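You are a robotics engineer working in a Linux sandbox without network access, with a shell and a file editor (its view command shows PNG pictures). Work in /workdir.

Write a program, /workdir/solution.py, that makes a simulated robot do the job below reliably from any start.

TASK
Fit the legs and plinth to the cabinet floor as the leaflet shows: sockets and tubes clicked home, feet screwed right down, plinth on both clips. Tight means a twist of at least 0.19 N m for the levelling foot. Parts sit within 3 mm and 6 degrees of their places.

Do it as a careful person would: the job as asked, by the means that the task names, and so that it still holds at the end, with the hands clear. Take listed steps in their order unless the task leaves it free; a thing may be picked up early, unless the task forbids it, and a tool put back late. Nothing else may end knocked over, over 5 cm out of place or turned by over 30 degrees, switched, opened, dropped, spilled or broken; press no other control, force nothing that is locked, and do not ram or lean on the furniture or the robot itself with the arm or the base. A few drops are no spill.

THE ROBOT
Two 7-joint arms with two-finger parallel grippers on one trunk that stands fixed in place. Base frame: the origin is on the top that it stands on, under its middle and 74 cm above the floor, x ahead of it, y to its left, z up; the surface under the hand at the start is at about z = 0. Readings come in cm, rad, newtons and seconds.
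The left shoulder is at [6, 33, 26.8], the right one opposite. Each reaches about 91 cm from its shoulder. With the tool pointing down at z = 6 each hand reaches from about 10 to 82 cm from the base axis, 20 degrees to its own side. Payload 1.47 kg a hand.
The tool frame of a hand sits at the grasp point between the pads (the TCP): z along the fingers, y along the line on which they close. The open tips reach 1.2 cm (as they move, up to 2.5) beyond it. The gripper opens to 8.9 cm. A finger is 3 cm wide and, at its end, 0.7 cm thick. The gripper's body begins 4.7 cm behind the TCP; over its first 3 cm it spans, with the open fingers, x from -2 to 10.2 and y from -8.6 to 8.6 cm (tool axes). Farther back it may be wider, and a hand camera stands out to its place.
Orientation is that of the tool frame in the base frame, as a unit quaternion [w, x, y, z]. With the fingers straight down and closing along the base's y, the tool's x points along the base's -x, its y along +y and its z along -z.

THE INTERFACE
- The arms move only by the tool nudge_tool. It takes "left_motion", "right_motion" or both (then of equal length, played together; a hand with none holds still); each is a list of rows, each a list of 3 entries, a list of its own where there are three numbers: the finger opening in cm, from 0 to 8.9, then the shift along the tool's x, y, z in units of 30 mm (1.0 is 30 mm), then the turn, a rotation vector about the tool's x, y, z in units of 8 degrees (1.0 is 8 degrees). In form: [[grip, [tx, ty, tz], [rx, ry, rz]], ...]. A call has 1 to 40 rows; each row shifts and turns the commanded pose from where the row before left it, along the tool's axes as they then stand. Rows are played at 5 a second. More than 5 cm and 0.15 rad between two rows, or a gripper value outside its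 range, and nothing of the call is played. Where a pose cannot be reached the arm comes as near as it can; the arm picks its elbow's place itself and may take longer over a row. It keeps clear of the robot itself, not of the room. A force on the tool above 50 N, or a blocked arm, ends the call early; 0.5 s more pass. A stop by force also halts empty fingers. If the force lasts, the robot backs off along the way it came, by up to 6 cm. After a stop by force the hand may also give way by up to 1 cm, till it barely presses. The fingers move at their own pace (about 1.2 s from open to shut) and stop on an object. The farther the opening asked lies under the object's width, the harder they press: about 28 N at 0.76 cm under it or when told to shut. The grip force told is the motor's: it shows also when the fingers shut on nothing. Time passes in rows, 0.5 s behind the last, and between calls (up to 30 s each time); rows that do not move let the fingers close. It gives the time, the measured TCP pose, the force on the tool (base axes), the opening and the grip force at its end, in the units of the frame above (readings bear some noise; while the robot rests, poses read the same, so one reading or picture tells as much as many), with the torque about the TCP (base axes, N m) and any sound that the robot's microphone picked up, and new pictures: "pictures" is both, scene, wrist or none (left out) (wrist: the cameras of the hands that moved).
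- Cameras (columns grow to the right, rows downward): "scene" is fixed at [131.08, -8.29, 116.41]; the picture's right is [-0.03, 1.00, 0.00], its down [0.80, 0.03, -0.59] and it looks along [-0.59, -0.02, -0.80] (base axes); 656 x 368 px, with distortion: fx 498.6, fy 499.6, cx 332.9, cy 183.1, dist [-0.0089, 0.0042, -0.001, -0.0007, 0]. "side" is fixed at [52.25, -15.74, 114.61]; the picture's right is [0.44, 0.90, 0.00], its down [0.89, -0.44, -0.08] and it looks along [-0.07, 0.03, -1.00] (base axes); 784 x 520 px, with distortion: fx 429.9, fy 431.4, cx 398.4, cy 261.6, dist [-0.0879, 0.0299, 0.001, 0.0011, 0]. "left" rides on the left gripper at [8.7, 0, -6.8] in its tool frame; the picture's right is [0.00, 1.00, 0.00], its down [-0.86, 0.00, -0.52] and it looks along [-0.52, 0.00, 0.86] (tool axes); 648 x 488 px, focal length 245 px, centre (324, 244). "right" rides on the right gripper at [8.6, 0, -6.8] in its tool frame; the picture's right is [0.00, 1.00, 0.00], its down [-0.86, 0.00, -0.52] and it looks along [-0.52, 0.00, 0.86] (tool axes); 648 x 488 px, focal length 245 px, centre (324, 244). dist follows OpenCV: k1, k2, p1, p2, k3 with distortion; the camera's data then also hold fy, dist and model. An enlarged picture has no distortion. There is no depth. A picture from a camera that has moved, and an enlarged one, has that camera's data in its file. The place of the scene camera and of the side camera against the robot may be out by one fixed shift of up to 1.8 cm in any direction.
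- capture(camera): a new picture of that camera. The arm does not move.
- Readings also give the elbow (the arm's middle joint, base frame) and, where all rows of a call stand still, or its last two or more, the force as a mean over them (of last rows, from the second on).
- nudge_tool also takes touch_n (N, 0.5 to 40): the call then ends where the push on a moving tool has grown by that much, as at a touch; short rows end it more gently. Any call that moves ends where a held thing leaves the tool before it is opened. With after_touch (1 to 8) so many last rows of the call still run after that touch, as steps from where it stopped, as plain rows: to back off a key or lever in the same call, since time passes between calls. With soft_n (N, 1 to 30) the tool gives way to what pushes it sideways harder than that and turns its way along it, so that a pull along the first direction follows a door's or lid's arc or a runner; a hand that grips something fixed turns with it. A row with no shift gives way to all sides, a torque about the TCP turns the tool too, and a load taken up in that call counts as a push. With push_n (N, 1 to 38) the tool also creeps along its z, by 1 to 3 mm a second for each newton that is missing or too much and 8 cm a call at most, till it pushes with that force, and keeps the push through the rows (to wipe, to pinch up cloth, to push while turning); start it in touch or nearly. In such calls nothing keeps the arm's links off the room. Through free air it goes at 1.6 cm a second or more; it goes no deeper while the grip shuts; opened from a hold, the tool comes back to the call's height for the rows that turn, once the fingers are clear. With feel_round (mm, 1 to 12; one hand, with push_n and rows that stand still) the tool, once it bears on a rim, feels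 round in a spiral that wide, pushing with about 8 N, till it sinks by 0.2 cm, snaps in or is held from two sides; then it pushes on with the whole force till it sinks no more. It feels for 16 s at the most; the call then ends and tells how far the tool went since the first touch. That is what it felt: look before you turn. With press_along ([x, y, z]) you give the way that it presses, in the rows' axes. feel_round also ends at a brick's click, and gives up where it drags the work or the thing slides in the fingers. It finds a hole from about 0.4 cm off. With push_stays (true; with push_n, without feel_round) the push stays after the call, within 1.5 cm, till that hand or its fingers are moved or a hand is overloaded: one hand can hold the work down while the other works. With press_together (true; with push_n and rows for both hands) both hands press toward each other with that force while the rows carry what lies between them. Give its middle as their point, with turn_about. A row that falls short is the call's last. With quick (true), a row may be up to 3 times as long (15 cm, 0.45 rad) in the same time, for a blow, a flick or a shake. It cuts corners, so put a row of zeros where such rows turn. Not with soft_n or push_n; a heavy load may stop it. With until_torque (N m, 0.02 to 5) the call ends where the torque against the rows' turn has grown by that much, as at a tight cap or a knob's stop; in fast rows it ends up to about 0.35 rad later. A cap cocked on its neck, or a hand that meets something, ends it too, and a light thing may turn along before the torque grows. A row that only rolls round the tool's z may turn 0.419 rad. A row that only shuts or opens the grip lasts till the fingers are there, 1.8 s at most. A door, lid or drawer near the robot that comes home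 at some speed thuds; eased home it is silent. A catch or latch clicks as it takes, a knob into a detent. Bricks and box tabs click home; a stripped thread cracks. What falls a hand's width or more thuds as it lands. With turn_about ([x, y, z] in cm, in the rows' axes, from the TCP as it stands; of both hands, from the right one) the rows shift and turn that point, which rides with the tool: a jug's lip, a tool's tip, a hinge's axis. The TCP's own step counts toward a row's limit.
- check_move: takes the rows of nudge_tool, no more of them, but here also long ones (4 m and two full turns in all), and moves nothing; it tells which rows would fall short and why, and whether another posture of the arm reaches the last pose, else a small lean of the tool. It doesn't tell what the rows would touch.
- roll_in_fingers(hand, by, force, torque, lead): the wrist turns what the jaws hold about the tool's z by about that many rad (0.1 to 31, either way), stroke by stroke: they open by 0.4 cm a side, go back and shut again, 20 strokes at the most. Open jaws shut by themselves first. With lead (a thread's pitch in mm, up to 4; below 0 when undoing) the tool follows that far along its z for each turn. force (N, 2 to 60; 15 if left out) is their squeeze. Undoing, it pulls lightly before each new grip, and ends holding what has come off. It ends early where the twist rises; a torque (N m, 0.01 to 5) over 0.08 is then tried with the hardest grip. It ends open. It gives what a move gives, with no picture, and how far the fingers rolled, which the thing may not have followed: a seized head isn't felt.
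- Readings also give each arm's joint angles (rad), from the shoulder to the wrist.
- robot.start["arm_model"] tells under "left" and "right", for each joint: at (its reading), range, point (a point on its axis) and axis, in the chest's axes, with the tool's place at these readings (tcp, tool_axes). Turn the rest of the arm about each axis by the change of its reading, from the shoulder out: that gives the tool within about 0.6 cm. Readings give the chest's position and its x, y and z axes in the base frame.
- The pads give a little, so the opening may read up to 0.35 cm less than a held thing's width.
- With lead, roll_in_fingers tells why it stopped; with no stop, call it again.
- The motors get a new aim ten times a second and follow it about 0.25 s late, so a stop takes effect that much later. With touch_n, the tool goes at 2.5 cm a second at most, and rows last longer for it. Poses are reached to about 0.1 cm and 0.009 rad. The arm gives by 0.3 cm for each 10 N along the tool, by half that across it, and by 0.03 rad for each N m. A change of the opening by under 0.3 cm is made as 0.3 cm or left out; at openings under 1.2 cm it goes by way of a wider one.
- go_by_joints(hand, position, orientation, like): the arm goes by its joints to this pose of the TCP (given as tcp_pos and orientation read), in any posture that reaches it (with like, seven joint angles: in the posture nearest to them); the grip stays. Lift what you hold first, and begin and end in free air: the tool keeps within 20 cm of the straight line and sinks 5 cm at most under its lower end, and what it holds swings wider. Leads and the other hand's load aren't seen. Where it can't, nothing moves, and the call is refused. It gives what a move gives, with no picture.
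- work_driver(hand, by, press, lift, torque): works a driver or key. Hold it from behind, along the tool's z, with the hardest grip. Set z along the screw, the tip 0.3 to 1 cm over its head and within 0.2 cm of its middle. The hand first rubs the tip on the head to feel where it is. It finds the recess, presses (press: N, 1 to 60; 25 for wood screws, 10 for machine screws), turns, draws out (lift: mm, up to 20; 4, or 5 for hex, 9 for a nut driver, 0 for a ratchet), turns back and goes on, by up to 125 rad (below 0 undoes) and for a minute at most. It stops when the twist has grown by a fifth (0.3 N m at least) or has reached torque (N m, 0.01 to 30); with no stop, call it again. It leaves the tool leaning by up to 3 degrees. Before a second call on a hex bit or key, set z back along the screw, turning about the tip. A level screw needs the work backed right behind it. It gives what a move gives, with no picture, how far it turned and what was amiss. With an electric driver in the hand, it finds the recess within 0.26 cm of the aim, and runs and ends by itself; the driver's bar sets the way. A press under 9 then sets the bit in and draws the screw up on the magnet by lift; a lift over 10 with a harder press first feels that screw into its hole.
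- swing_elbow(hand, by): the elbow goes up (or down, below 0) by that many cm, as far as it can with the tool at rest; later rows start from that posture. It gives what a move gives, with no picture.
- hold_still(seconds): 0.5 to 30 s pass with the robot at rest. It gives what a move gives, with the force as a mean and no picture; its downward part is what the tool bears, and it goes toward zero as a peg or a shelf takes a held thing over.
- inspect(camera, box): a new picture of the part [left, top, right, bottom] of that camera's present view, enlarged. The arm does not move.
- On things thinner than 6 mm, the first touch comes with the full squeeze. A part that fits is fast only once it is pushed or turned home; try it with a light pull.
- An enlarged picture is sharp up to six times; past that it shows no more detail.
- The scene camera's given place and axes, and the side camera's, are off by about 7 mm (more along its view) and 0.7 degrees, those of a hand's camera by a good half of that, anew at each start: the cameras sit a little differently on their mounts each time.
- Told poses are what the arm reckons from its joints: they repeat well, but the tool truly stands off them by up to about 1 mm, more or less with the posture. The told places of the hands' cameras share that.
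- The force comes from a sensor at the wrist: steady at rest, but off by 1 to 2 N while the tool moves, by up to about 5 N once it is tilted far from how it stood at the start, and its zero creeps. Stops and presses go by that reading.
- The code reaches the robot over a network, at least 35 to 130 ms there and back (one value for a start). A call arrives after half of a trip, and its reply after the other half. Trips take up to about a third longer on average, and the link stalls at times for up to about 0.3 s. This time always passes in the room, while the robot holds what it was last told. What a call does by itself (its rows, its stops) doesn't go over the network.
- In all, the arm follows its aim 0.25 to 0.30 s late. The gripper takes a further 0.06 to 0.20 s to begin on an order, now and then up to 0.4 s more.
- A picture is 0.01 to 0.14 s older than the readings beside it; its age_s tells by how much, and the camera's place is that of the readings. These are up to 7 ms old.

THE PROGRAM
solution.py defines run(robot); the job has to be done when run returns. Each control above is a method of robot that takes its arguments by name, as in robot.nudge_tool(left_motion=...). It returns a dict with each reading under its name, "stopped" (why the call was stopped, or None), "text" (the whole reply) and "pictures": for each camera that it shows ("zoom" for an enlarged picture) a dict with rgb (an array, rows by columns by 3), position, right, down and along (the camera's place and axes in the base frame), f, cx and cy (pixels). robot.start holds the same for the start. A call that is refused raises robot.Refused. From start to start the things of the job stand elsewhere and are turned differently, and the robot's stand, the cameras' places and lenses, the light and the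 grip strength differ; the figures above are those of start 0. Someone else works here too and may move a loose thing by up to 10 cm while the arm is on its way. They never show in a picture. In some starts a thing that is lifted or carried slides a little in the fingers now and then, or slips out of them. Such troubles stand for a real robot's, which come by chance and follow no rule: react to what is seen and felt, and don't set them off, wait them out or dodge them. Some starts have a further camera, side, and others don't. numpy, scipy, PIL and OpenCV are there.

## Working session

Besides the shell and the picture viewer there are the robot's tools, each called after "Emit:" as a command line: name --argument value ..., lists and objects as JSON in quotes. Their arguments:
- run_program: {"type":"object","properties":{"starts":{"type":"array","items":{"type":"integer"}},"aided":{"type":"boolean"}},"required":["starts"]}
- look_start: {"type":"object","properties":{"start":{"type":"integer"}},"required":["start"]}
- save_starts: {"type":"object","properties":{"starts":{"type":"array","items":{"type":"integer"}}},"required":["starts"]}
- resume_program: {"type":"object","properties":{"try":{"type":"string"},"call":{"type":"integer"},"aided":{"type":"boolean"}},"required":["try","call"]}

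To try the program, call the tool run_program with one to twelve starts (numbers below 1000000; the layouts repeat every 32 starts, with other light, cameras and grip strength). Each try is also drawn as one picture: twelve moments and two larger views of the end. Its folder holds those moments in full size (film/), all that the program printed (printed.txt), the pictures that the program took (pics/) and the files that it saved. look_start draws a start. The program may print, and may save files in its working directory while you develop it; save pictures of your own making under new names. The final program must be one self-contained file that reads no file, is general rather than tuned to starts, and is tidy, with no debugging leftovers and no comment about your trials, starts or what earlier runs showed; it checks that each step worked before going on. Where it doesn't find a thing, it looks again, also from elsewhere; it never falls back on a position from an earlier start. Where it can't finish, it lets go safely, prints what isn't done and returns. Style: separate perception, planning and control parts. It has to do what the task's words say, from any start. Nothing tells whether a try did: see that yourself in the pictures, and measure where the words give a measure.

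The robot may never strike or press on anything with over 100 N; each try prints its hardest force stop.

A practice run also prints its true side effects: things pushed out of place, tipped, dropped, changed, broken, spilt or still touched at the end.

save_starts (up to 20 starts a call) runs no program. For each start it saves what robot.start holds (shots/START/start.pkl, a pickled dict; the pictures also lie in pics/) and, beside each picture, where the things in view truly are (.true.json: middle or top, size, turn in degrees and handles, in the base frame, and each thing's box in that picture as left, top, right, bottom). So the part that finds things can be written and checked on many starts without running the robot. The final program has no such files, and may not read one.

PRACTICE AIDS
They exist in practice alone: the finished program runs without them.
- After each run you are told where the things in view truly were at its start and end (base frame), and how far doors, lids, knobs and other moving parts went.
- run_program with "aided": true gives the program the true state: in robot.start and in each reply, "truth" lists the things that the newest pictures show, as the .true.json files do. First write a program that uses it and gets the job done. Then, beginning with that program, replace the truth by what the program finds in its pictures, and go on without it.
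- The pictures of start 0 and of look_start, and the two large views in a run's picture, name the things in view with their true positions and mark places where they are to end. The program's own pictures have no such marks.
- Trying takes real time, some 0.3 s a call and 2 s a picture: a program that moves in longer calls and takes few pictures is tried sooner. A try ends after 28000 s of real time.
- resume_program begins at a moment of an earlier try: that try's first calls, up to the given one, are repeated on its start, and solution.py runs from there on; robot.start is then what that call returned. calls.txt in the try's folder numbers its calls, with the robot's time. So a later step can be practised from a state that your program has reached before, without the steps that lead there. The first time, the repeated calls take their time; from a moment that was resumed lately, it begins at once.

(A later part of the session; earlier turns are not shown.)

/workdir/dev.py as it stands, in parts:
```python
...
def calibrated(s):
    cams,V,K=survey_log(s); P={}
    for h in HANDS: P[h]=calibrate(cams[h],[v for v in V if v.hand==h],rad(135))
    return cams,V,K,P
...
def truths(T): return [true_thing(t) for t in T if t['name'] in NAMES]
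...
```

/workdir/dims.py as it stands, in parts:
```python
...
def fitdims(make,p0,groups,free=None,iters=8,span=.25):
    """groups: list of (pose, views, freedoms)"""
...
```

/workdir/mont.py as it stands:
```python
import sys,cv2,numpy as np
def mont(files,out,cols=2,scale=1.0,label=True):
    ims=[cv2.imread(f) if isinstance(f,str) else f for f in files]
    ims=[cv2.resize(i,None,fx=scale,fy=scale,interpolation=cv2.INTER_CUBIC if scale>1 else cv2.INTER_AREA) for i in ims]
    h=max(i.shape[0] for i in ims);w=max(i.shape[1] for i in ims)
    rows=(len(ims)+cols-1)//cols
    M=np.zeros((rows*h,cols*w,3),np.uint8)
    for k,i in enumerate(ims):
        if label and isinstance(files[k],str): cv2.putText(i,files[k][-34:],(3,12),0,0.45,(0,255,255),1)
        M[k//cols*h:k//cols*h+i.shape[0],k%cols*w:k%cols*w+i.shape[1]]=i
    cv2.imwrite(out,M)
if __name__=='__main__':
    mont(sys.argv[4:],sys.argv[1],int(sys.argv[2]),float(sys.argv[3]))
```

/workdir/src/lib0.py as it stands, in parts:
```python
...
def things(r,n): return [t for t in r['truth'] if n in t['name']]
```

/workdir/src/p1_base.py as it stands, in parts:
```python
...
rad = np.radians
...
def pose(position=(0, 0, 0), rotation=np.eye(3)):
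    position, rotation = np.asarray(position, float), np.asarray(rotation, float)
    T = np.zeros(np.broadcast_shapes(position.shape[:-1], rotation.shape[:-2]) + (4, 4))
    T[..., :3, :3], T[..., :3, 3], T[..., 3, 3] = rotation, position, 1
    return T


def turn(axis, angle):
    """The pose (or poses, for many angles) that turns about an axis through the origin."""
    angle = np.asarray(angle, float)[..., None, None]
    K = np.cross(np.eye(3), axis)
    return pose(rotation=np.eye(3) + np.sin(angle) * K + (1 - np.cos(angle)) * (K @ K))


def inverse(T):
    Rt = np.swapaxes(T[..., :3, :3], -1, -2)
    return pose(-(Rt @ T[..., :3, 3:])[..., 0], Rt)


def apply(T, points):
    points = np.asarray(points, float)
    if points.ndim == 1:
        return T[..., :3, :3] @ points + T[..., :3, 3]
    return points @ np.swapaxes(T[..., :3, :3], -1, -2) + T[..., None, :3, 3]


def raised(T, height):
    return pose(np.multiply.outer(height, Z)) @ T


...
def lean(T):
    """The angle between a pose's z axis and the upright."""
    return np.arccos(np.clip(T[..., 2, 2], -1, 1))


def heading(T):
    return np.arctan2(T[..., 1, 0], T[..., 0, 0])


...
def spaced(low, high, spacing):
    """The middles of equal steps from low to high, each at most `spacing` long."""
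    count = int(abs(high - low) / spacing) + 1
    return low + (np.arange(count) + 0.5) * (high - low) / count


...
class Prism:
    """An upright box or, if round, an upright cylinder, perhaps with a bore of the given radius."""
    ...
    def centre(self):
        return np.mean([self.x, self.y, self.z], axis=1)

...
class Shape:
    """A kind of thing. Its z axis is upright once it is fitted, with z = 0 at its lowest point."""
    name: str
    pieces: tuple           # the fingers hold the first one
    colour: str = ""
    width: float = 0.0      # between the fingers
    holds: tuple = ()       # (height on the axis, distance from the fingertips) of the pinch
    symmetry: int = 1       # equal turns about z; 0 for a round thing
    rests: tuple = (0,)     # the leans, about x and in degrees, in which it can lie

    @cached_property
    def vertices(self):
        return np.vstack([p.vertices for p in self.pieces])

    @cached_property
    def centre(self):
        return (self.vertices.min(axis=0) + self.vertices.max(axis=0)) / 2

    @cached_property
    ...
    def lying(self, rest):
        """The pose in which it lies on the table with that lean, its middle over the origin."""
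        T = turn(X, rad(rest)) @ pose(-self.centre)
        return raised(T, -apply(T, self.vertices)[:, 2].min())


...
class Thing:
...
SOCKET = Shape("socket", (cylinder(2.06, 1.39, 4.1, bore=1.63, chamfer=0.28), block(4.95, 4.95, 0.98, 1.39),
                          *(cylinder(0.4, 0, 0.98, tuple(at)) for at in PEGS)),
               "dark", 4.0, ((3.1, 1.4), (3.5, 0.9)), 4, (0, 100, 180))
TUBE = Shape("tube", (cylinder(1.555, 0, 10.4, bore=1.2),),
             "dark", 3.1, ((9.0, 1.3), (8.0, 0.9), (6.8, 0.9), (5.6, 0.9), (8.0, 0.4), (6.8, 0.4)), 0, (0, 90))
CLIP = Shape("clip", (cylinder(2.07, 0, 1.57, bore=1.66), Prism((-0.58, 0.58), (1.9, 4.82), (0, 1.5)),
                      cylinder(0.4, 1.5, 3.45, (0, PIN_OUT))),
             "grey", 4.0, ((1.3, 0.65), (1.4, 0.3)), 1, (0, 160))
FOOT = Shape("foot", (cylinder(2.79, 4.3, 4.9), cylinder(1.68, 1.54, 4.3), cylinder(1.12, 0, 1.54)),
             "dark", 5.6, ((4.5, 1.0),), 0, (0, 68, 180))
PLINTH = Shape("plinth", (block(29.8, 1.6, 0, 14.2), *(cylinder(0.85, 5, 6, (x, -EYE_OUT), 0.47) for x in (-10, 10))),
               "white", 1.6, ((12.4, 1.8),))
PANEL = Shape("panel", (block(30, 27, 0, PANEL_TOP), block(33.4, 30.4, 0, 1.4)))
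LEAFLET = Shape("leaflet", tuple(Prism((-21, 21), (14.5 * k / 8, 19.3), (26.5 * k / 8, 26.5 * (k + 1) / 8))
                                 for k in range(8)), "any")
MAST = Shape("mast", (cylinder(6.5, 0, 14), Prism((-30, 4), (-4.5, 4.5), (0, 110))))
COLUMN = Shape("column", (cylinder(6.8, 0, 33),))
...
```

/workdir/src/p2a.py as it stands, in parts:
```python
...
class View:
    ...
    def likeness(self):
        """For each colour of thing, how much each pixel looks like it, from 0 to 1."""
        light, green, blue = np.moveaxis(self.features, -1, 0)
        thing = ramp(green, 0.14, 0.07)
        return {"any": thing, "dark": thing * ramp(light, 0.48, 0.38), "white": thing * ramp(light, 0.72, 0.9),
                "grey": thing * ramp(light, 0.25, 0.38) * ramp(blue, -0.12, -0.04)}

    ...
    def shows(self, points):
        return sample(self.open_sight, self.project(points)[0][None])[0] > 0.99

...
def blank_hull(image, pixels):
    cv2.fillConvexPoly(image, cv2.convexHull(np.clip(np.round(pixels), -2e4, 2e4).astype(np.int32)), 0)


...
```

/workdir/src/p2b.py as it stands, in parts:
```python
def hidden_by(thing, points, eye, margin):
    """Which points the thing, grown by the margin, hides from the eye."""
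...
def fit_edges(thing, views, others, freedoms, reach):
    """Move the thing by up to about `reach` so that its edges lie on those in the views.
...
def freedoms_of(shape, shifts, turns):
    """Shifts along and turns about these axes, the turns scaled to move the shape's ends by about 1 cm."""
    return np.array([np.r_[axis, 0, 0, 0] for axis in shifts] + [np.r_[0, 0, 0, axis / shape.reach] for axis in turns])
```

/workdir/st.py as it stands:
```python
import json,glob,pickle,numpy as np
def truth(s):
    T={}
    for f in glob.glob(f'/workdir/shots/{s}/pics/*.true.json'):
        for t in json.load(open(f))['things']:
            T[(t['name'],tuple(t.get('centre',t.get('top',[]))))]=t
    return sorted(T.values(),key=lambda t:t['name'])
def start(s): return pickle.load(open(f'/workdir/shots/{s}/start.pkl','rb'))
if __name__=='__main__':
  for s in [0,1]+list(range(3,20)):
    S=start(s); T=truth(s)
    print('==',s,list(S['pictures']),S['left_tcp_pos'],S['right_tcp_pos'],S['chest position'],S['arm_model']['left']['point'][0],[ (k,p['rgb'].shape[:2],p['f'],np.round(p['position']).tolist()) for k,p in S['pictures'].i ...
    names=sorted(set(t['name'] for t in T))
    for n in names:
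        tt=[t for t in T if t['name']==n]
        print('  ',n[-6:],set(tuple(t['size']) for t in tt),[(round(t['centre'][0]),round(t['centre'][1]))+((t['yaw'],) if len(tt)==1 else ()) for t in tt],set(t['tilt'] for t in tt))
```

View /workdir/tmp/m.png

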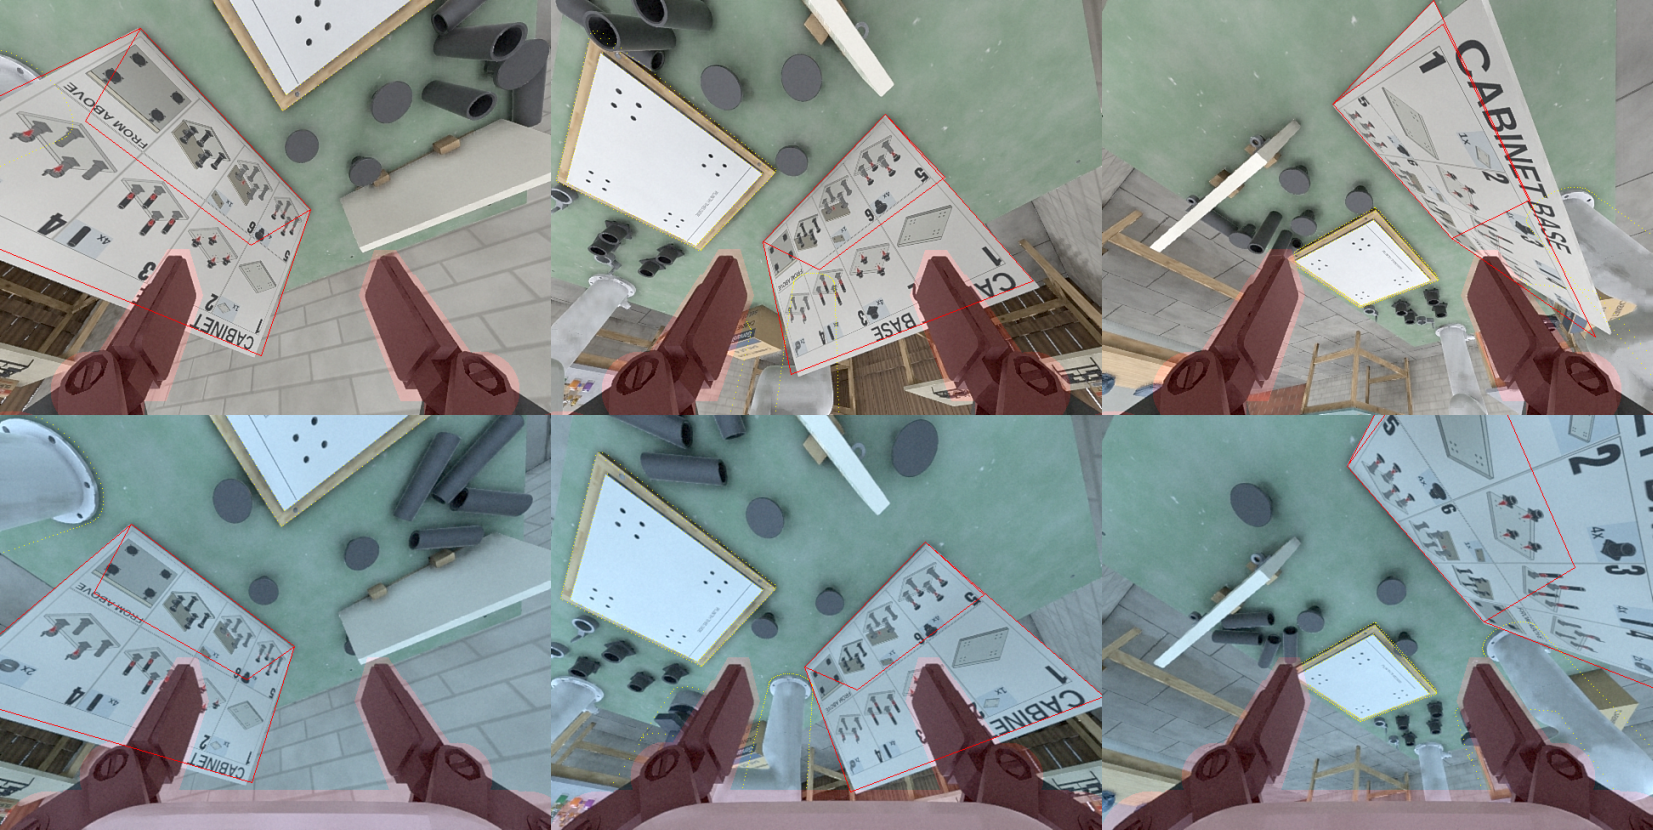

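```bash
cd /workdir && sed -i 's/14.5 \* k \/ 8, 19.3/13.4 * k \/ 8, 19.3/' src/p1_base.py && cat > src/p2c.py <<'E'


CELL, LAYER = 0.33, 0.5     # the grain of the survey's maps, across and upward


@lru_cache(maxsize=None)
def marks(shape, rest):
    """Points just inside and just outside a shape that lies at the origin."""
    thing, rng, off = Thing(shape, shape.lying(rest)), np.random.default_rng(0), 0.5 + shape.reach / 25
    corners = apply(thing.pose, shape.vertices)
    points = rng.uniform(corners.min(axis=0) - 2 * off, corners.max(axis=0) + (2 * off, 2 * off, 0), (60000, 3))
    points = points[points[:, 2] > (corners[:, 2].max() - 1 if shape is PLINTH else 0.3)]    # only its top is white
    depth = thing.depth(points, hollow=shape is CLIP)
    outside = points[(depth > off) & (depth < 2 * off)][:400]
    return points[(depth < -0.15) & (depth > -off)][:90], outside[~hidden_by(thing, outside, 1e3 * Z, 0.3)][:90]


class Survey:
    """What several views together show of a rectangle of the table, given in some frame."""

    def __init__(self, views, frame, low, high):
        self.views, self.frame = views, frame @ pose([*low, 0])
        self.size = tuple((np.subtract(high, low) / CELL).astype(int).tolist())
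        self.covers, self.layers = [], {}

    def allow_for(self, things):
        """Note things that hide what is behind them."""
        self.covers, self.layers = list(things), {}

    def layer(self, colour, number):
        """A map of how well the views agree that there is something of this colour at one height."""
        if (colour, number) not in self.layers:
            height, votes, weights = number * LAYER, 0.25, 0.5
            columns, rows = np.meshgrid(*(CELL * np.arange(n, dtype=np.float32) for n in self.size), sparse=True)
            for view in self.views:
                T, eye = inverse(view.pose) @ self.frame, apply(inverse(self.frame), view.pose[:3, 3]).tolist()
                lens = np.c_[view.focal * np.eye(3, 2), [*view.middle, 1]]
                warp = lens @ np.c_[CELL * T[:3, :2], apply(T, height * Z)]
                like, weight = (cv2.warpPerspective(image, warp, self.size, flags=cv2.WARP_INVERSE_MAP | cv2.INTER_LINEAR)
                                for image in (view.likeness[colour], view.open_sight))
                for thing in self.covers:
                    corners = apply(inverse(self.frame) @ thing.pose, thing.shape.vertices)
                    if corners[:, 2].max() > height:
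                        stretch = (eye[2] - height) / np.clip(eye[2] - corners[:, 2:], 2, eye[2] - height)
                        blank_hull(weight, (eye + (corners - eye) * stretch)[:, :2] / CELL)
                far = ((columns - eye[0]) ** 2 + (rows - eye[1]) ** 2 + eye[2] ** 2) / 45 ** 2
                weight /= np.maximum(far * far, 1)
                votes, weights = votes + weight * like, weights + weight
            self.layers[colour, number] = (votes / weights) ** 3
        return self.layers[colour, number]

    def mean_at(self, colour, points):
        """A map of the mean agreement at these offsets from each cell."""
        total = np.zeros(self.size[::-1], np.float32)
        for x, y, number in np.round(points / (CELL, CELL, LAYER)).astype(int):
            to, source = ((slice(max(b, 0), min(b, 0) or None), slice(max(a, 0), min(a, 0) or None))
                          for a, b in ((-x, -y), (x, y)))
            total[to] += self.layer(colour, number)[source]
        return total / len(points)

    def candidates(self, shape, rest, count, floor=0.0):
        """The likeliest places of the shape, as (score, thing)."""
        inside, outside = marks(shape, rest)
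        full_turn = 2 * np.pi / (1 if rest % 180 else shape.symmetry or np.inf)
        spins = raised(turn(Z, spaced(0, full_turn, 0.8 / shape.reach)), floor)
        best, best_spin = np.zeros(self.size[::-1], np.float32), np.zeros(self.size[::-1], int)
        for number, spin in enumerate(spins):
            score = self.mean_at(shape.colour, apply(spin, inside)) - self.mean_at(shape.colour, apply(spin, outside))
            best_spin[score > best] = number
            best = np.maximum(best, score)
        peaks = np.argwhere((best == ndimage.maximum_filter(best, 11)) & (best > 0.15))
        peaks = sorted(peaks, key=lambda cell: -best[tuple(cell)])[:count]
        return [(best[y, x], Thing(shape, self.frame @ pose([x * CELL, y * CELL, 0]) @ spins[best_spin[y, x]]
                                   @ shape.lying(rest))) for y, x in peaks]

    def refine(self, thing, others):
        """Fit the thing to the nearest views; gives it and the share of its edges found."""
        views = sorted((view for view in self.views if view.shows(thing.centre[None])[0]),
                       key=lambda view: np.linalg.norm(view.pose[:3, 3] - thing.centre))
        return fit_edges(thing, views[:6], others, freedoms_of(thing.shape, (X, Y), (Z,)), 0.5)
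E
cat >> dev.py <<'E'
import io,contextlib,re
def run_truth(d):
    return None
E
ls runs/008_start8; cat > tmp/v.py <<'E'
exec(open('dev.py').read())
LF={1:(33.0,-54.9,145),4:(34.8,-45.6,133),7:(40.0,-51.9,138),8:(36.9,-40.9,140),13:(27.6,-58.0,145),17:(29.0,-56.8,150)}
for s in (8,13,7):
    with contextlib.redirect_stdout(io.StringIO()): cams,V,K,P=calibrated(s)
    T=truths(st.truth(s)); t0=time.time()
    S=Survey([v for v in V if v.tag!='calz'],P['right'],(-62,-24),(52,62))
    known=[Thing(PANEL,P['right']),Thing(MAST,pose()),Thing(COLUMN,pose([6,-33,0])),Thing(COLUMN,pose([6,33,0]))]
    c=S.candidates(LEAFLET,0,3); print(s,LF[s],[(round(float(a),2),t.centre[:2],round(np.degrees(heading(t.pose)))) for a,t in c],time.time()-t0); known.append(c[0][1])
    c=S.candidates(PLINTH,0,3,.4); print([(round(float(a),2),t.centre[:2],round(np.degrees(heading(t.pose)))) for a,t in c],time.time()-t0)
    for f in (0,np.pi):
        r,q=S.refine(Thing(PLINTH,c[0][1].pose@turn(Z,f)),known); print('  ',r.centre,np.degrees(heading(r.pose)).round(1),q.round(2))
    known.append(r); S.allow_for(known)
    for sh in (SOCKET,TUBE,CLIP,FOOT):
        for rest in sh.rests:
            o=[]
            for a,t in S.candidates(sh,rest,6 if rest in(0,90) else 3):
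                r,q=S.refine(t,known); e=min([np.linalg.norm(x.centre-r.centre) for x in T if x.shape is sh])
                o.append('%.2f/%.2f/%s'%(a,q,'%.2f'%e if e<1 else '-'))
            print(' ',sh.name,rest,*o,'t%.1f'%(time.time()-t0))
E
python3 tmp/v.py
```

```text
calls.txt
film
film.png
log.pkl
pics
printed.txt
solution.py
8 (36.9, -40.9, 140) [(0.45, array([ 38.47, -39.65]), 144), (0.43, array([ 33.57, -44.08]), -49), (0.41, array([45.72,  2.59]), -140)] 3.441171407699585
[(0.7, array([ 74.41, -32.66]), -136), (0.7, array([ 76.74, -33.12]), 46), (0.27, array([48.98, -0.68]), 134)] 4.191308498382568
   [ 74.89 -31.85   7.5 ] -135.0 0.66
   [ 76.27 -33.22   7.5 ] 45.0 0.89
  socket 0 0.86/0.83/0.04 0.83/0.58/0.11 0.80/0.79/0.08 0.78/0.78/0.06 0.74/0.15/- 0.74/0.18/- t5.6
  socket 100 0.80/0.33/0.88 0.77/0.34/0.86 0.76/0.33/0.68 t6.2
  socket 180 0.83/0.39/0.05 0.81/0.34/0.27 0.78/0.37/0.10 t6.7
  tube 0 0.59/0.79/0.10 0.47/0.72/0.17 0.46/0.15/- 0.40/0.16/- 0.39/0.18/- 0.34/0.33/- t7.5
  tube 90 0.82/0.84/0.19 0.70/0.64/0.19 0.57/0.35/- 0.52/0.39/- 0.45/0.32/- 0.44/0.38/- t8.1
  clip 0 0.67/0.81/0.09 0.52/0.27/- 0.52/0.81/0.09 0.42/0.22/- 0.29/0.31/- 0.22/0.26/- t9.0
  clip 160 0.57/0.49/0.82 0.49/0.45/0.79 0.45/0.12/- t9.4
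  foot 0 0.89/0.91/0.15 0.87/0.92/0.11 0.83/0.95/0.11 0.74/0.30/- 0.74/0.28/- 0.67/0.30/- t9.9
  foot 68 0.76/0.38/- 0.73/0.35/- 0.73/0.30/- t10.3
  foot 180 0.71/0.43/- 0.71/0.43/- 0.67/0.43/- t10.6
13 (27.6, -58.0, 145) [(0.43, array([38.65, -4.48]), -140), (0.39, array([ 79.97, -29.89]), -44), (0.38, array([ 47.99, -12.4 ]), 31)] 3.085050582885742
[(0.77, array([ 69.  , -40.39]), 46), (0.28, array([ 24.21, -51.62]), 145), (0.26, array([ 20.24, -49.06]), 145)] 3.841560125350952
   [ 69.25 -40.29   7.5 ] 45.1 0.89
   [ 67.88 -38.92   7.5 ] -134.9 0.66
  socket 0 0.79/0.77/0.10 0.73/0.17/- 0.73/0.80/0.02 0.72/0.20/- 0.70/0.20/- 0.70/0.77/0.06 t5.2
  socket 100 0.73/0.31/0.87 0.69/0.43/0.45 0.68/0.22/- t6.0
  socket 180 0.77/0.35/0.20 0.68/0.40/0.17 0.68/0.37/0.18 t6.7
  tube 0 0.47/0.21/- 0.43/0.14/- 0.40/0.14/- 0.38/0.32/- 0.36/0.15/- 0.36/0.29/- t7.4
  tube 90 0.88/0.84/0.07 0.82/0.78/0.16 0.79/0.87/0.18 0.79/0.77/0.19 0.42/0.23/- 0.42/0.29/- t8.0
  clip 0 0.64/0.78/0.07 0.54/0.26/- 0.52/0.79/0.13 0.47/0.26/- 0.23/0.09/- 0.23/0.28/- t9.1
  clip 160 0.57/0.46/0.78 0.48/0.54/0.74 0.47/0.30/- t9.7
  foot 0 0.87/0.93/0.09 0.85/0.91/0.05 0.84/0.90/0.06 0.78/0.92/0.01 0.68/0.25/- 0.65/0.32/- t10.2
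  foot 68 0.71/0.34/- 0.65/0.41/- 0.64/0.25/- t10.7
  foot 180 0.68/0.29/- 0.66/0.23/- 0.66/0.44/- t11.0
7 (40.0, -51.9, 138) [(0.42, array([46.05,  2.37]), -140), (0.37, array([ 42.77, -48.03]), 146), (0.36, array([55.38, -4.64]), 31)] 3.123274803161621
[(0.7, array([ 76.84, -32.64]), 46), (0.28, array([49.08, -1.13]), 136), (0.27, array([50.72, -2.77]), 134)] 3.877371311187744
   [ 76.36 -33.24   7.5 ] 45.0 0.9
   [ 74.99 -31.87   7.5 ] -135.0 0.63
  socket 0 0.84/0.84/0.03 0.83/0.83/0.07 0.81/0.81/0.05 0.77/0.82/0.09 0.76/0.16/- 0.74/0.20/- t5.2
  socket 100 0.78/0.33/0.86 0.76/0.32/0.93 0.74/0.32/0.79 t6.0
  socket 180 0.83/0.34/0.29 0.82/0.35/0.10 0.78/0.37/0.73 t6.7
  tube 0 0.60/0.79/0.04 0.47/0.13/- 0.43/0.17/- 0.42/0.12/- 0.40/0.16/- 0.36/0.27/- t7.4
  tube 90 0.82/0.84/0.17 0.74/0.84/0.13 0.71/0.86/0.20 0.51/0.18/- 0.50/0.41/- 0.47/0.30/- t8.1
  clip 0 0.50/0.82/0.06 0.49/0.84/0.06 0.42/0.25/- 0.38/0.29/- 0.36/0.30/- 0.35/0.19/- t9.2
  clip 160 0.51/0.49/0.82 0.42/0.25/- 0.42/0.23/- t9.7
  foot 0 0.90/0.92/0.07 0.89/0.93/0.04 0.86/0.88/0.01 0.86/0.95/0.04 0.74/0.28/- 0.74/0.33/- t10.2
  foot 68 0.75/0.35/- 0.73/0.32/- 0.72/0.35/- t10.6
  foot 180 0.71/0.42/- 0.70/0.25/- 0.68/0.44/- t11.0
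```

```bash
cd /workdir && python3 - <<'E'
s=open('src/p1_base.py').read()
i=s.index('LEAFLET = Shape('); j=s.index('MAST = Shape(')
s=s[:i]+'''LEAFLET = Shape("leaflet", (Prism((-21, 21), (0, 0.4), (0, 29.7)), Prism((-20.6, 20.6), (0.4, 8), (12, 26))),
                "any", rests=(-27,), band=(0.3, 5))
'''+s[j:]
s=s.replace('''"white", 1.6, ((12.4, 1.8),))''','''"white", 1.6, ((12.4, 1.8),), band=(13.2, 14.2))''')
s=s.replace('''in which it can lie
''','''in which it can lie
    band: tuple = (0.3, 11)  # the heights at which it stands out from the table
''')
open('src/p1_base.py','w').write(s)
s=open('src/p2c.py').read()
i=s.index('    corners = apply(thing.pose, shape.vertices)'); j=s.index('class Survey')
s=s[:i]+'''    corners = apply(thing.pose, shape.vertices)
    low, high = corners.min(axis=0) - 2 * off, corners.max(axis=0) + 2 * off
    points = rng.uniform((*low[:2], shape.band[0]), (*high[:2], min(shape.band[1], high[2] - 2 * off)), (60000, 3))
    depth = thing.depth(points, hollow=shape is CLIP)
    outside = points[(depth > off) & (depth < 2 * off)][:600]
    beside = ~hidden_by(thing, outside, 1e3 * Z, 0.3) & ~hidden_by(thing, outside, -1e3 * Z, 0.3)
    return points[(depth < -0.15) & (depth > -off)][:90], outside[beside][:90]


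def overlap(a, b):
    """How deep two things reach into each other."""
    if np.linalg.norm(a.centre - b.centre) > a.shape.reach + b.shape.reach:
        return 0.0
    return -min(p.depth(apply(q.pose, np.vstack([q.shape.skin, q.shape.centre]))).min() for p, q in ((a, b), (b, a)))


'''+s[j:]
i=s.index('    def candidates(')
s=s[:i]+'''    def candidates(self, shape, rest, floor):
        """The places where the shape may lie with this lean, the likeliest first."""
        inside, outside = marks(shape, rest)
        full_turn = 2 * np.pi / (1 if rest % 180 else shape.symmetry or np.inf)
        spins = raised(turn(Z, spaced(0, full_turn, 0.8 / shape.reach + 0.02)), floor)
        best, best_spin = np.zeros(self.size[::-1], np.float32), np.zeros(self.size[::-1], int)
        for number, spin in enumerate(spins):
            score = self.mean_at(shape.colour, apply(spin, inside)) - self.mean_at(shape.colour, apply(spin, outside))
            best_spin[score > best] = number
            best = np.maximum(best, score)
        peaks = np.argwhere((best == ndimage.maximum_filter(best, 9)) & (best > 0.2))
        for y, x in sorted(peaks, key=lambda cell: -best[tuple(cell)]):
            yield Thing(shape, self.frame @ pose([x * CELL, y * CELL, 0]) @ spins[best_spin[y, x]] @ shape.lying(rest))

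    def refine(self, thing, others):
        """Fit the thing to the nearest views; gives it and the share of its edges found."""
        middle = thing.centre[None]
        views = sorted((view for view in self.views if view.shows(middle)[0]),
                       key=lambda view: np.linalg.norm(view.pose[:3, 3] - middle)
                       + 50 * any(hidden_by(cover, middle, view.pose[:3, 3], 0)[0] for cover in self.covers))
        reach = 0.3 + thing.shape.reach / 14
        return fit_edges(thing, views[:6], others, freedoms_of(thing.shape, (X, Y), (Z,)), reach)

    def find(self, wanted, known, floors=(0.0,)):
        """As many of the wanted shapes (a list with repeats) as the views show among the known things."""
        def is_free(thing, things):
            return all(overlap(thing, other) < 0.5 for other in things)

        guesses = []
        for shape, floor in itertools.product(dict.fromkeys(wanted), floors):
            for rest in shape.rests:
                free = (thing for thing in self.candidates(shape, rest, floor) if is_free(thing, known))
                guesses += itertools.islice(free, 6 + len(wanted))
        guesses += [Thing(PLINTH, thing.pose @ turn(Z, np.pi)) for thing in guesses if thing.shape is PLINTH]
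        guesses, missing, found = [self.refine(thing, known) for thing in guesses], list(wanted), []
        for thing, share in sorted(guesses, key=lambda guess: -guess[1]):
            if share > 0.35 and thing.shape in missing and is_free(thing, known + found):
                thing, share = self.refine(thing, known + found)
                print("   found", thing.shape.name, thing.centre.round(1), round(np.degrees(lean(thing.pose))), round(share, 2)) if share < 0.7 else 0  #DBG
                if share > 0.5:
                    found.append(thing)
                    missing.remove(thing.shape)
        return found
'''
open('src/p2c.py','w').write(s)
E
cat > tmp/v.py <<'E'
exec(open('dev.py').read())
LF={1:(33.0,-54.9,145),4:(34.8,-45.6,133),7:(40.0,-51.9,138),8:(36.9,-40.9,140),13:(27.6,-58.0,145),17:(29.0,-56.8,150)}
W={}
for s in LF:
    with contextlib.redirect_stdout(io.StringIO()): cams,V,K,P=calibrated(s)
    T=truths(st.truth(s)); t0=time.time()
    S=Survey([v for v in V if v.tag!='calz'],P['right'],(-62,-24),(52,62))
    known=[Thing(PANEL,P['right']),Thing(MAST,pose()),Thing(COLUMN,pose([6,-33,0])),Thing(COLUMN,pose([6,33,0]))]
    for t in S.find([LEAFLET],known): known.append(t); print(s,LF[s],(t.pose[:3,3]+9.65*np.cross(Z,t.pose[:3,0]))[:2],np.degrees(heading(t.pose)).round(1))
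    F=S.find([PLINTH],known,[.4]); known+=F; S.allow_for(known)
    F+=S.find([SOCKET,TUBE,FOOT]*4+[CLIP]*2,known)
    print(len(F),*['%s %.2f'%(r.shape.name[0],min([np.linalg.norm(x.centre-r.centre) for x in T if x.shape is r.shape])) for r in F],'t%.1f'%(time.time()-t0))
    W[s]=[(t.shape.name,t.pose) for t in known+F[1:]]
pickle.dump(W,open('tmp/worlds.pkl','wb'))
E
python3 tmp/v.py
```

```text
   found leaflet [ 32.5 -55.6  11.6] 27 0.57
1 (33.0, -54.9, 145) [ 32.91 -55.06] 144.7
15 p 0.12 f 0.17 f 0.08 f 0.11 f 0.10 t 0.06 t 0.09 s 0.04 s 0.06 t 0.23 t 0.16 c 0.10 s 0.03 s 0.09 c 0.06 t21.2
   found socket [16.  -8.5  2. ] 0 0.7
   found socket [10.3 14.1  2.1] 0 0.7
15 p 0.09 f 0.05 f 0.02 f 0.05 f 0.06 t 0.12 s 0.05 t 0.06 c 0.08 t 0.04 s 0.04 c 0.04 s 0.08 s 0.10 t 0.14 t20.1
15 p 0.07 f 0.04 f 0.04 f 0.07 f 0.01 t 0.12 t 0.17 c 0.06 s 0.02 s 0.07 c 0.06 s 0.09 s 0.05 t 0.04 t 0.07 t23.8
   found leaflet [ 36.4 -41.5  11.6] 27 0.48
15 p 0.04 f 0.11 f 0.11 f 0.15 f 0.12 t 0.17 s 0.04 s 0.12 c 0.09 c 0.09 t 0.10 s 0.08 s 0.06 t 0.17 t 0.19 t20.3
15 p 0.05 f 0.09 f 0.05 f 0.06 f 0.01 t 0.18 t 0.07 c 0.13 c 0.07 t 0.15 s 0.02 s 0.09 s 0.06 t 0.18 s 0.08 t23.1
   found tube [ 65.1 -17.1   1.5] 90 0.6
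   found socket [14.1 20.9  2. ] 0 0.68
   found socket [8.5 9.6 2.1] 0 0.67
   found socket [11.6 -7.9  2. ] 0 0.67
   found tube [ 57.6 -19.9   5.2] 0 0.59
15 p 0.16 f 0.06 f 0.10 t 0.05 f 0.03 t 0.11 f 0.09 c 0.09 t 0.16 c 0.11 s 0.11 s 0.03 s 0.06 s 0.04 t 0.26 t22.6
```

```bash
cd /workdir && cat > tmp/v2.py <<'E'
exec(open('dims.py').read())
LF={1:(33.0,-54.9,145),4:(34.8,-45.6,133),7:(40.0,-51.9,138),8:(36.9,-40.9,140),13:(27.6,-58.0,145),17:(29.0,-56.8,150)}
ims=[]
for s in LF:
    with contextlib.redirect_stdout(io.StringIO()): cams,V,K,P=calibrated(s)
    x,y,a=LF[s]; L=pose([x,y,0])@turn(Z,rad(a))@pose([0,-9.65,0.2])@turn(X,rad(-27))
    W=[v for v in V if v.tag=='sur'][:6]
    F=freedoms_of(LEAFLET,[X,Y],[Z,L[:3,0]])
    r=fitdims(lambda w,h:(Prism((-w,w),(0,0.1),(0,h)),),[21,29.7],[(L,W,F)],iters=12,span=.8)[0]; print(np.degrees(lean(r.pose)).round(2),r.pose[2,3])
    S=Survey([v for v in V if v.tag!='calz'],P['right'],(-62,-24),(52,62))
    known=[Thing(PANEL,P['right']),Thing(MAST,pose()),Thing(COLUMN,pose([6,-33,0])),Thing(COLUMN,pose([6,33,0]))]
    print([(round(float(np.linalg.norm(t.pose[:2,3]-L[:2,3])),1),round(np.degrees(heading(t.pose))-a)) for t in itertools.islice((t for t in S.candidates(LEAFLET,-27,0) if all(overlap(t,k)<.5 for k in known)),7)],[round(overlap(Thing(LEAFLET,L),k),1) for k in known])
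E
python3 tmp/v2.py
```

```text
[21.02, 29.087] found 0.84 sd [0.007, 0.017]
29.99 0.5660046240817019
[(0.4, 0), (58.8, -12), (31.3, -192), (60.4, -9), (58.6, -9), (59.5, -9), (57.5, -9)] [0.0, np.float64(-34.4), np.float64(-6.9), 0.0]
[21.056, 29.171] found 0.76 sd [0.006, 0.013]
30.0 0.5689006245649549
[(46.6, 3), (27.6, -177), (73.4, 3), (57.2, 1), (55.4, 3), (56.7, 3), (54.4, 3)] [np.float64(-12.8), np.float64(-29.6), np.float64(-2.1), 0.0]
[21.037, 29.106] found 0.84 sd [0.006, 0.014]
30.11 0.5829377019055471
[(34.5, -184), (50.4, -2), (79.1, -2), (55.6, -4), (60.2, -2), (56.9, -2), (57.9, -2)] [0.0, 0.0, np.float64(-10.5), 0.0]
[21.007, 29.258] found 0.68 sd [0.007, 0.017]
28.63 0.39668019629098605
[(0.5, -1), (23.9, -186), (42.3, -6), (53.5, -6), (67.8, -4), (50.3, -4), (40.8, -6)] [np.float64(-8.7), np.float64(-27.1), np.float64(-2.5), 0.0]
[21.034, 29.385] found 0.85 sd [0.007, 0.013]
29.88 0.5542382202385253
[(33.1, -191), (59.6, -11), (50.5, -9), (62.2, -9), (57.6, -9), (60.7, -9), (58.9, -9)] [0.0, np.float64(-34.8), np.float64(-4.2), 0.0]
[20.997, 30.034] found 0.8 sd [0.008, 0.009]
28.45 0.37777840659923173
[(58.4, -16), (59.0, -16), (49.6, -16), (59.0, -13), (60.8, -13), (56.9, -13), (62.1, -13)] [0.0, np.float64(-34.5), np.float64(-4.0), 0.0]
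```

```bash
cd /workdir && python3 - <<'E'
s=open('src/p1_base.py').read()
s=s.replace('''(Prism((-21, 21), (0, 0.4), (0, 29.7)), Prism((-20.6, 20.6), (0.4, 8), (12, 26))),
                "any", rests=(-27,)''','''(Prism((-21, 21), (0, 1), (0, 30)), Prism((-20.6, 20.6), (1, 6), (12, 26))),
                "any", rests=(-30,)''')
open('src/p1_base.py','w').write(s)
s=open('src/p2c.py').read()
s=s.replace('''    def mean_at(self, colour, points):
        """A map of the mean agreement at these offsets from each cell."""''','''    def mean_at(self, colour, points, beyond):
        """A map of the mean agreement at these offsets from each cell; off the map it is `beyond`."""''')
s=s.replace('''            total[to] += self.layer(colour, number)[source]
        return total / len(points)''','''            total[to] += self.layer(colour, number)[source] - beyond
        return total / len(points) + beyond''')
s=s.replace('''            score = self.mean_at(shape.colour, apply(spin, inside)) - self.mean_at(shape.colour, apply(spin, outside))''','''            score = (self.mean_at(shape.colour, apply(spin, inside), 0)
                     - self.mean_at(shape.colour, apply(spin, outside), 1))''')
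open('src/p2c.py','w').write(s)
E
python3 tmp/v.py
```

```text
1 (33.0, -54.9, 145) [ 32.99 -54.92] 144.6
15 p 0.12 f 0.17 f 0.08 f 0.11 f 0.10 t 0.06 t 0.09 s 0.04 s 0.06 t 0.23 t 0.16 c 0.10 s 0.03 s 0.09 c 0.06 t22.8
4 (34.8, -45.6, 133) [ 34.8  -45.63] 132.5
   found socket [16.  -8.5  2. ] 0 0.7
   found socket [10.3 14.1  2.1] 0 0.7
15 p 0.09 f 0.05 f 0.02 f 0.05 f 0.06 t 0.12 s 0.05 t 0.06 c 0.08 t 0.04 s 0.04 c 0.04 s 0.08 s 0.10 t 0.14 t22.5
7 (40.0, -51.9, 138) [ 40.05 -51.85] 138.2
   found clip [ 30.1 -33.7   1. ] 160 0.32
   found clip [37.6 27.1  1. ] 160 0.35
14 p 0.07 f 0.04 f 0.04 f 0.07 f 0.01 t 0.12 t 0.17 c 0.06 s 0.02 s 0.07 s 0.09 s 0.05 t 0.04 t 0.07 t25.1
   found leaflet [ 36.6 -41.2  12. ] 30 0.68
8 (36.9, -40.9, 140) [ 36.86 -40.86] 140.2
15 p 0.04 f 0.11 f 0.11 f 0.15 f 0.12 t 0.17 s 0.04 s 0.12 c 0.09 c 0.09 t 0.10 s 0.08 s 0.06 t 0.17 t 0.19 t19.5
13 (27.6, -58.0, 145) [ 27.65 -57.97] 144.6
15 p 0.05 f 0.09 f 0.05 f 0.06 f 0.01 t 0.18 t 0.07 c 0.13 c 0.07 t 0.15 s 0.02 s 0.09 s 0.06 t 0.18 s 0.08 t21.7
17 (29.0, -56.8, 150) [ 29.09 -56.65] 150.0
   found tube [ 65.1 -17.1   1.5] 90 0.6
   found socket [14.1 20.9  2. ] 0 0.68
   found socket [8.5 9.6 2.1] 0 0.67
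   found socket [11.6 -7.9  2. ] 0 0.67
   found tube [ 57.6 -19.9   5.2] 0 0.59
15 p 0.16 f 0.06 f 0.10 t 0.05 f 0.03 t 0.11 f 0.09 c 0.09 t 0.16 c 0.11 s 0.11 s 0.03 s 0.06 s 0.04 t 0.26 t21.4
```

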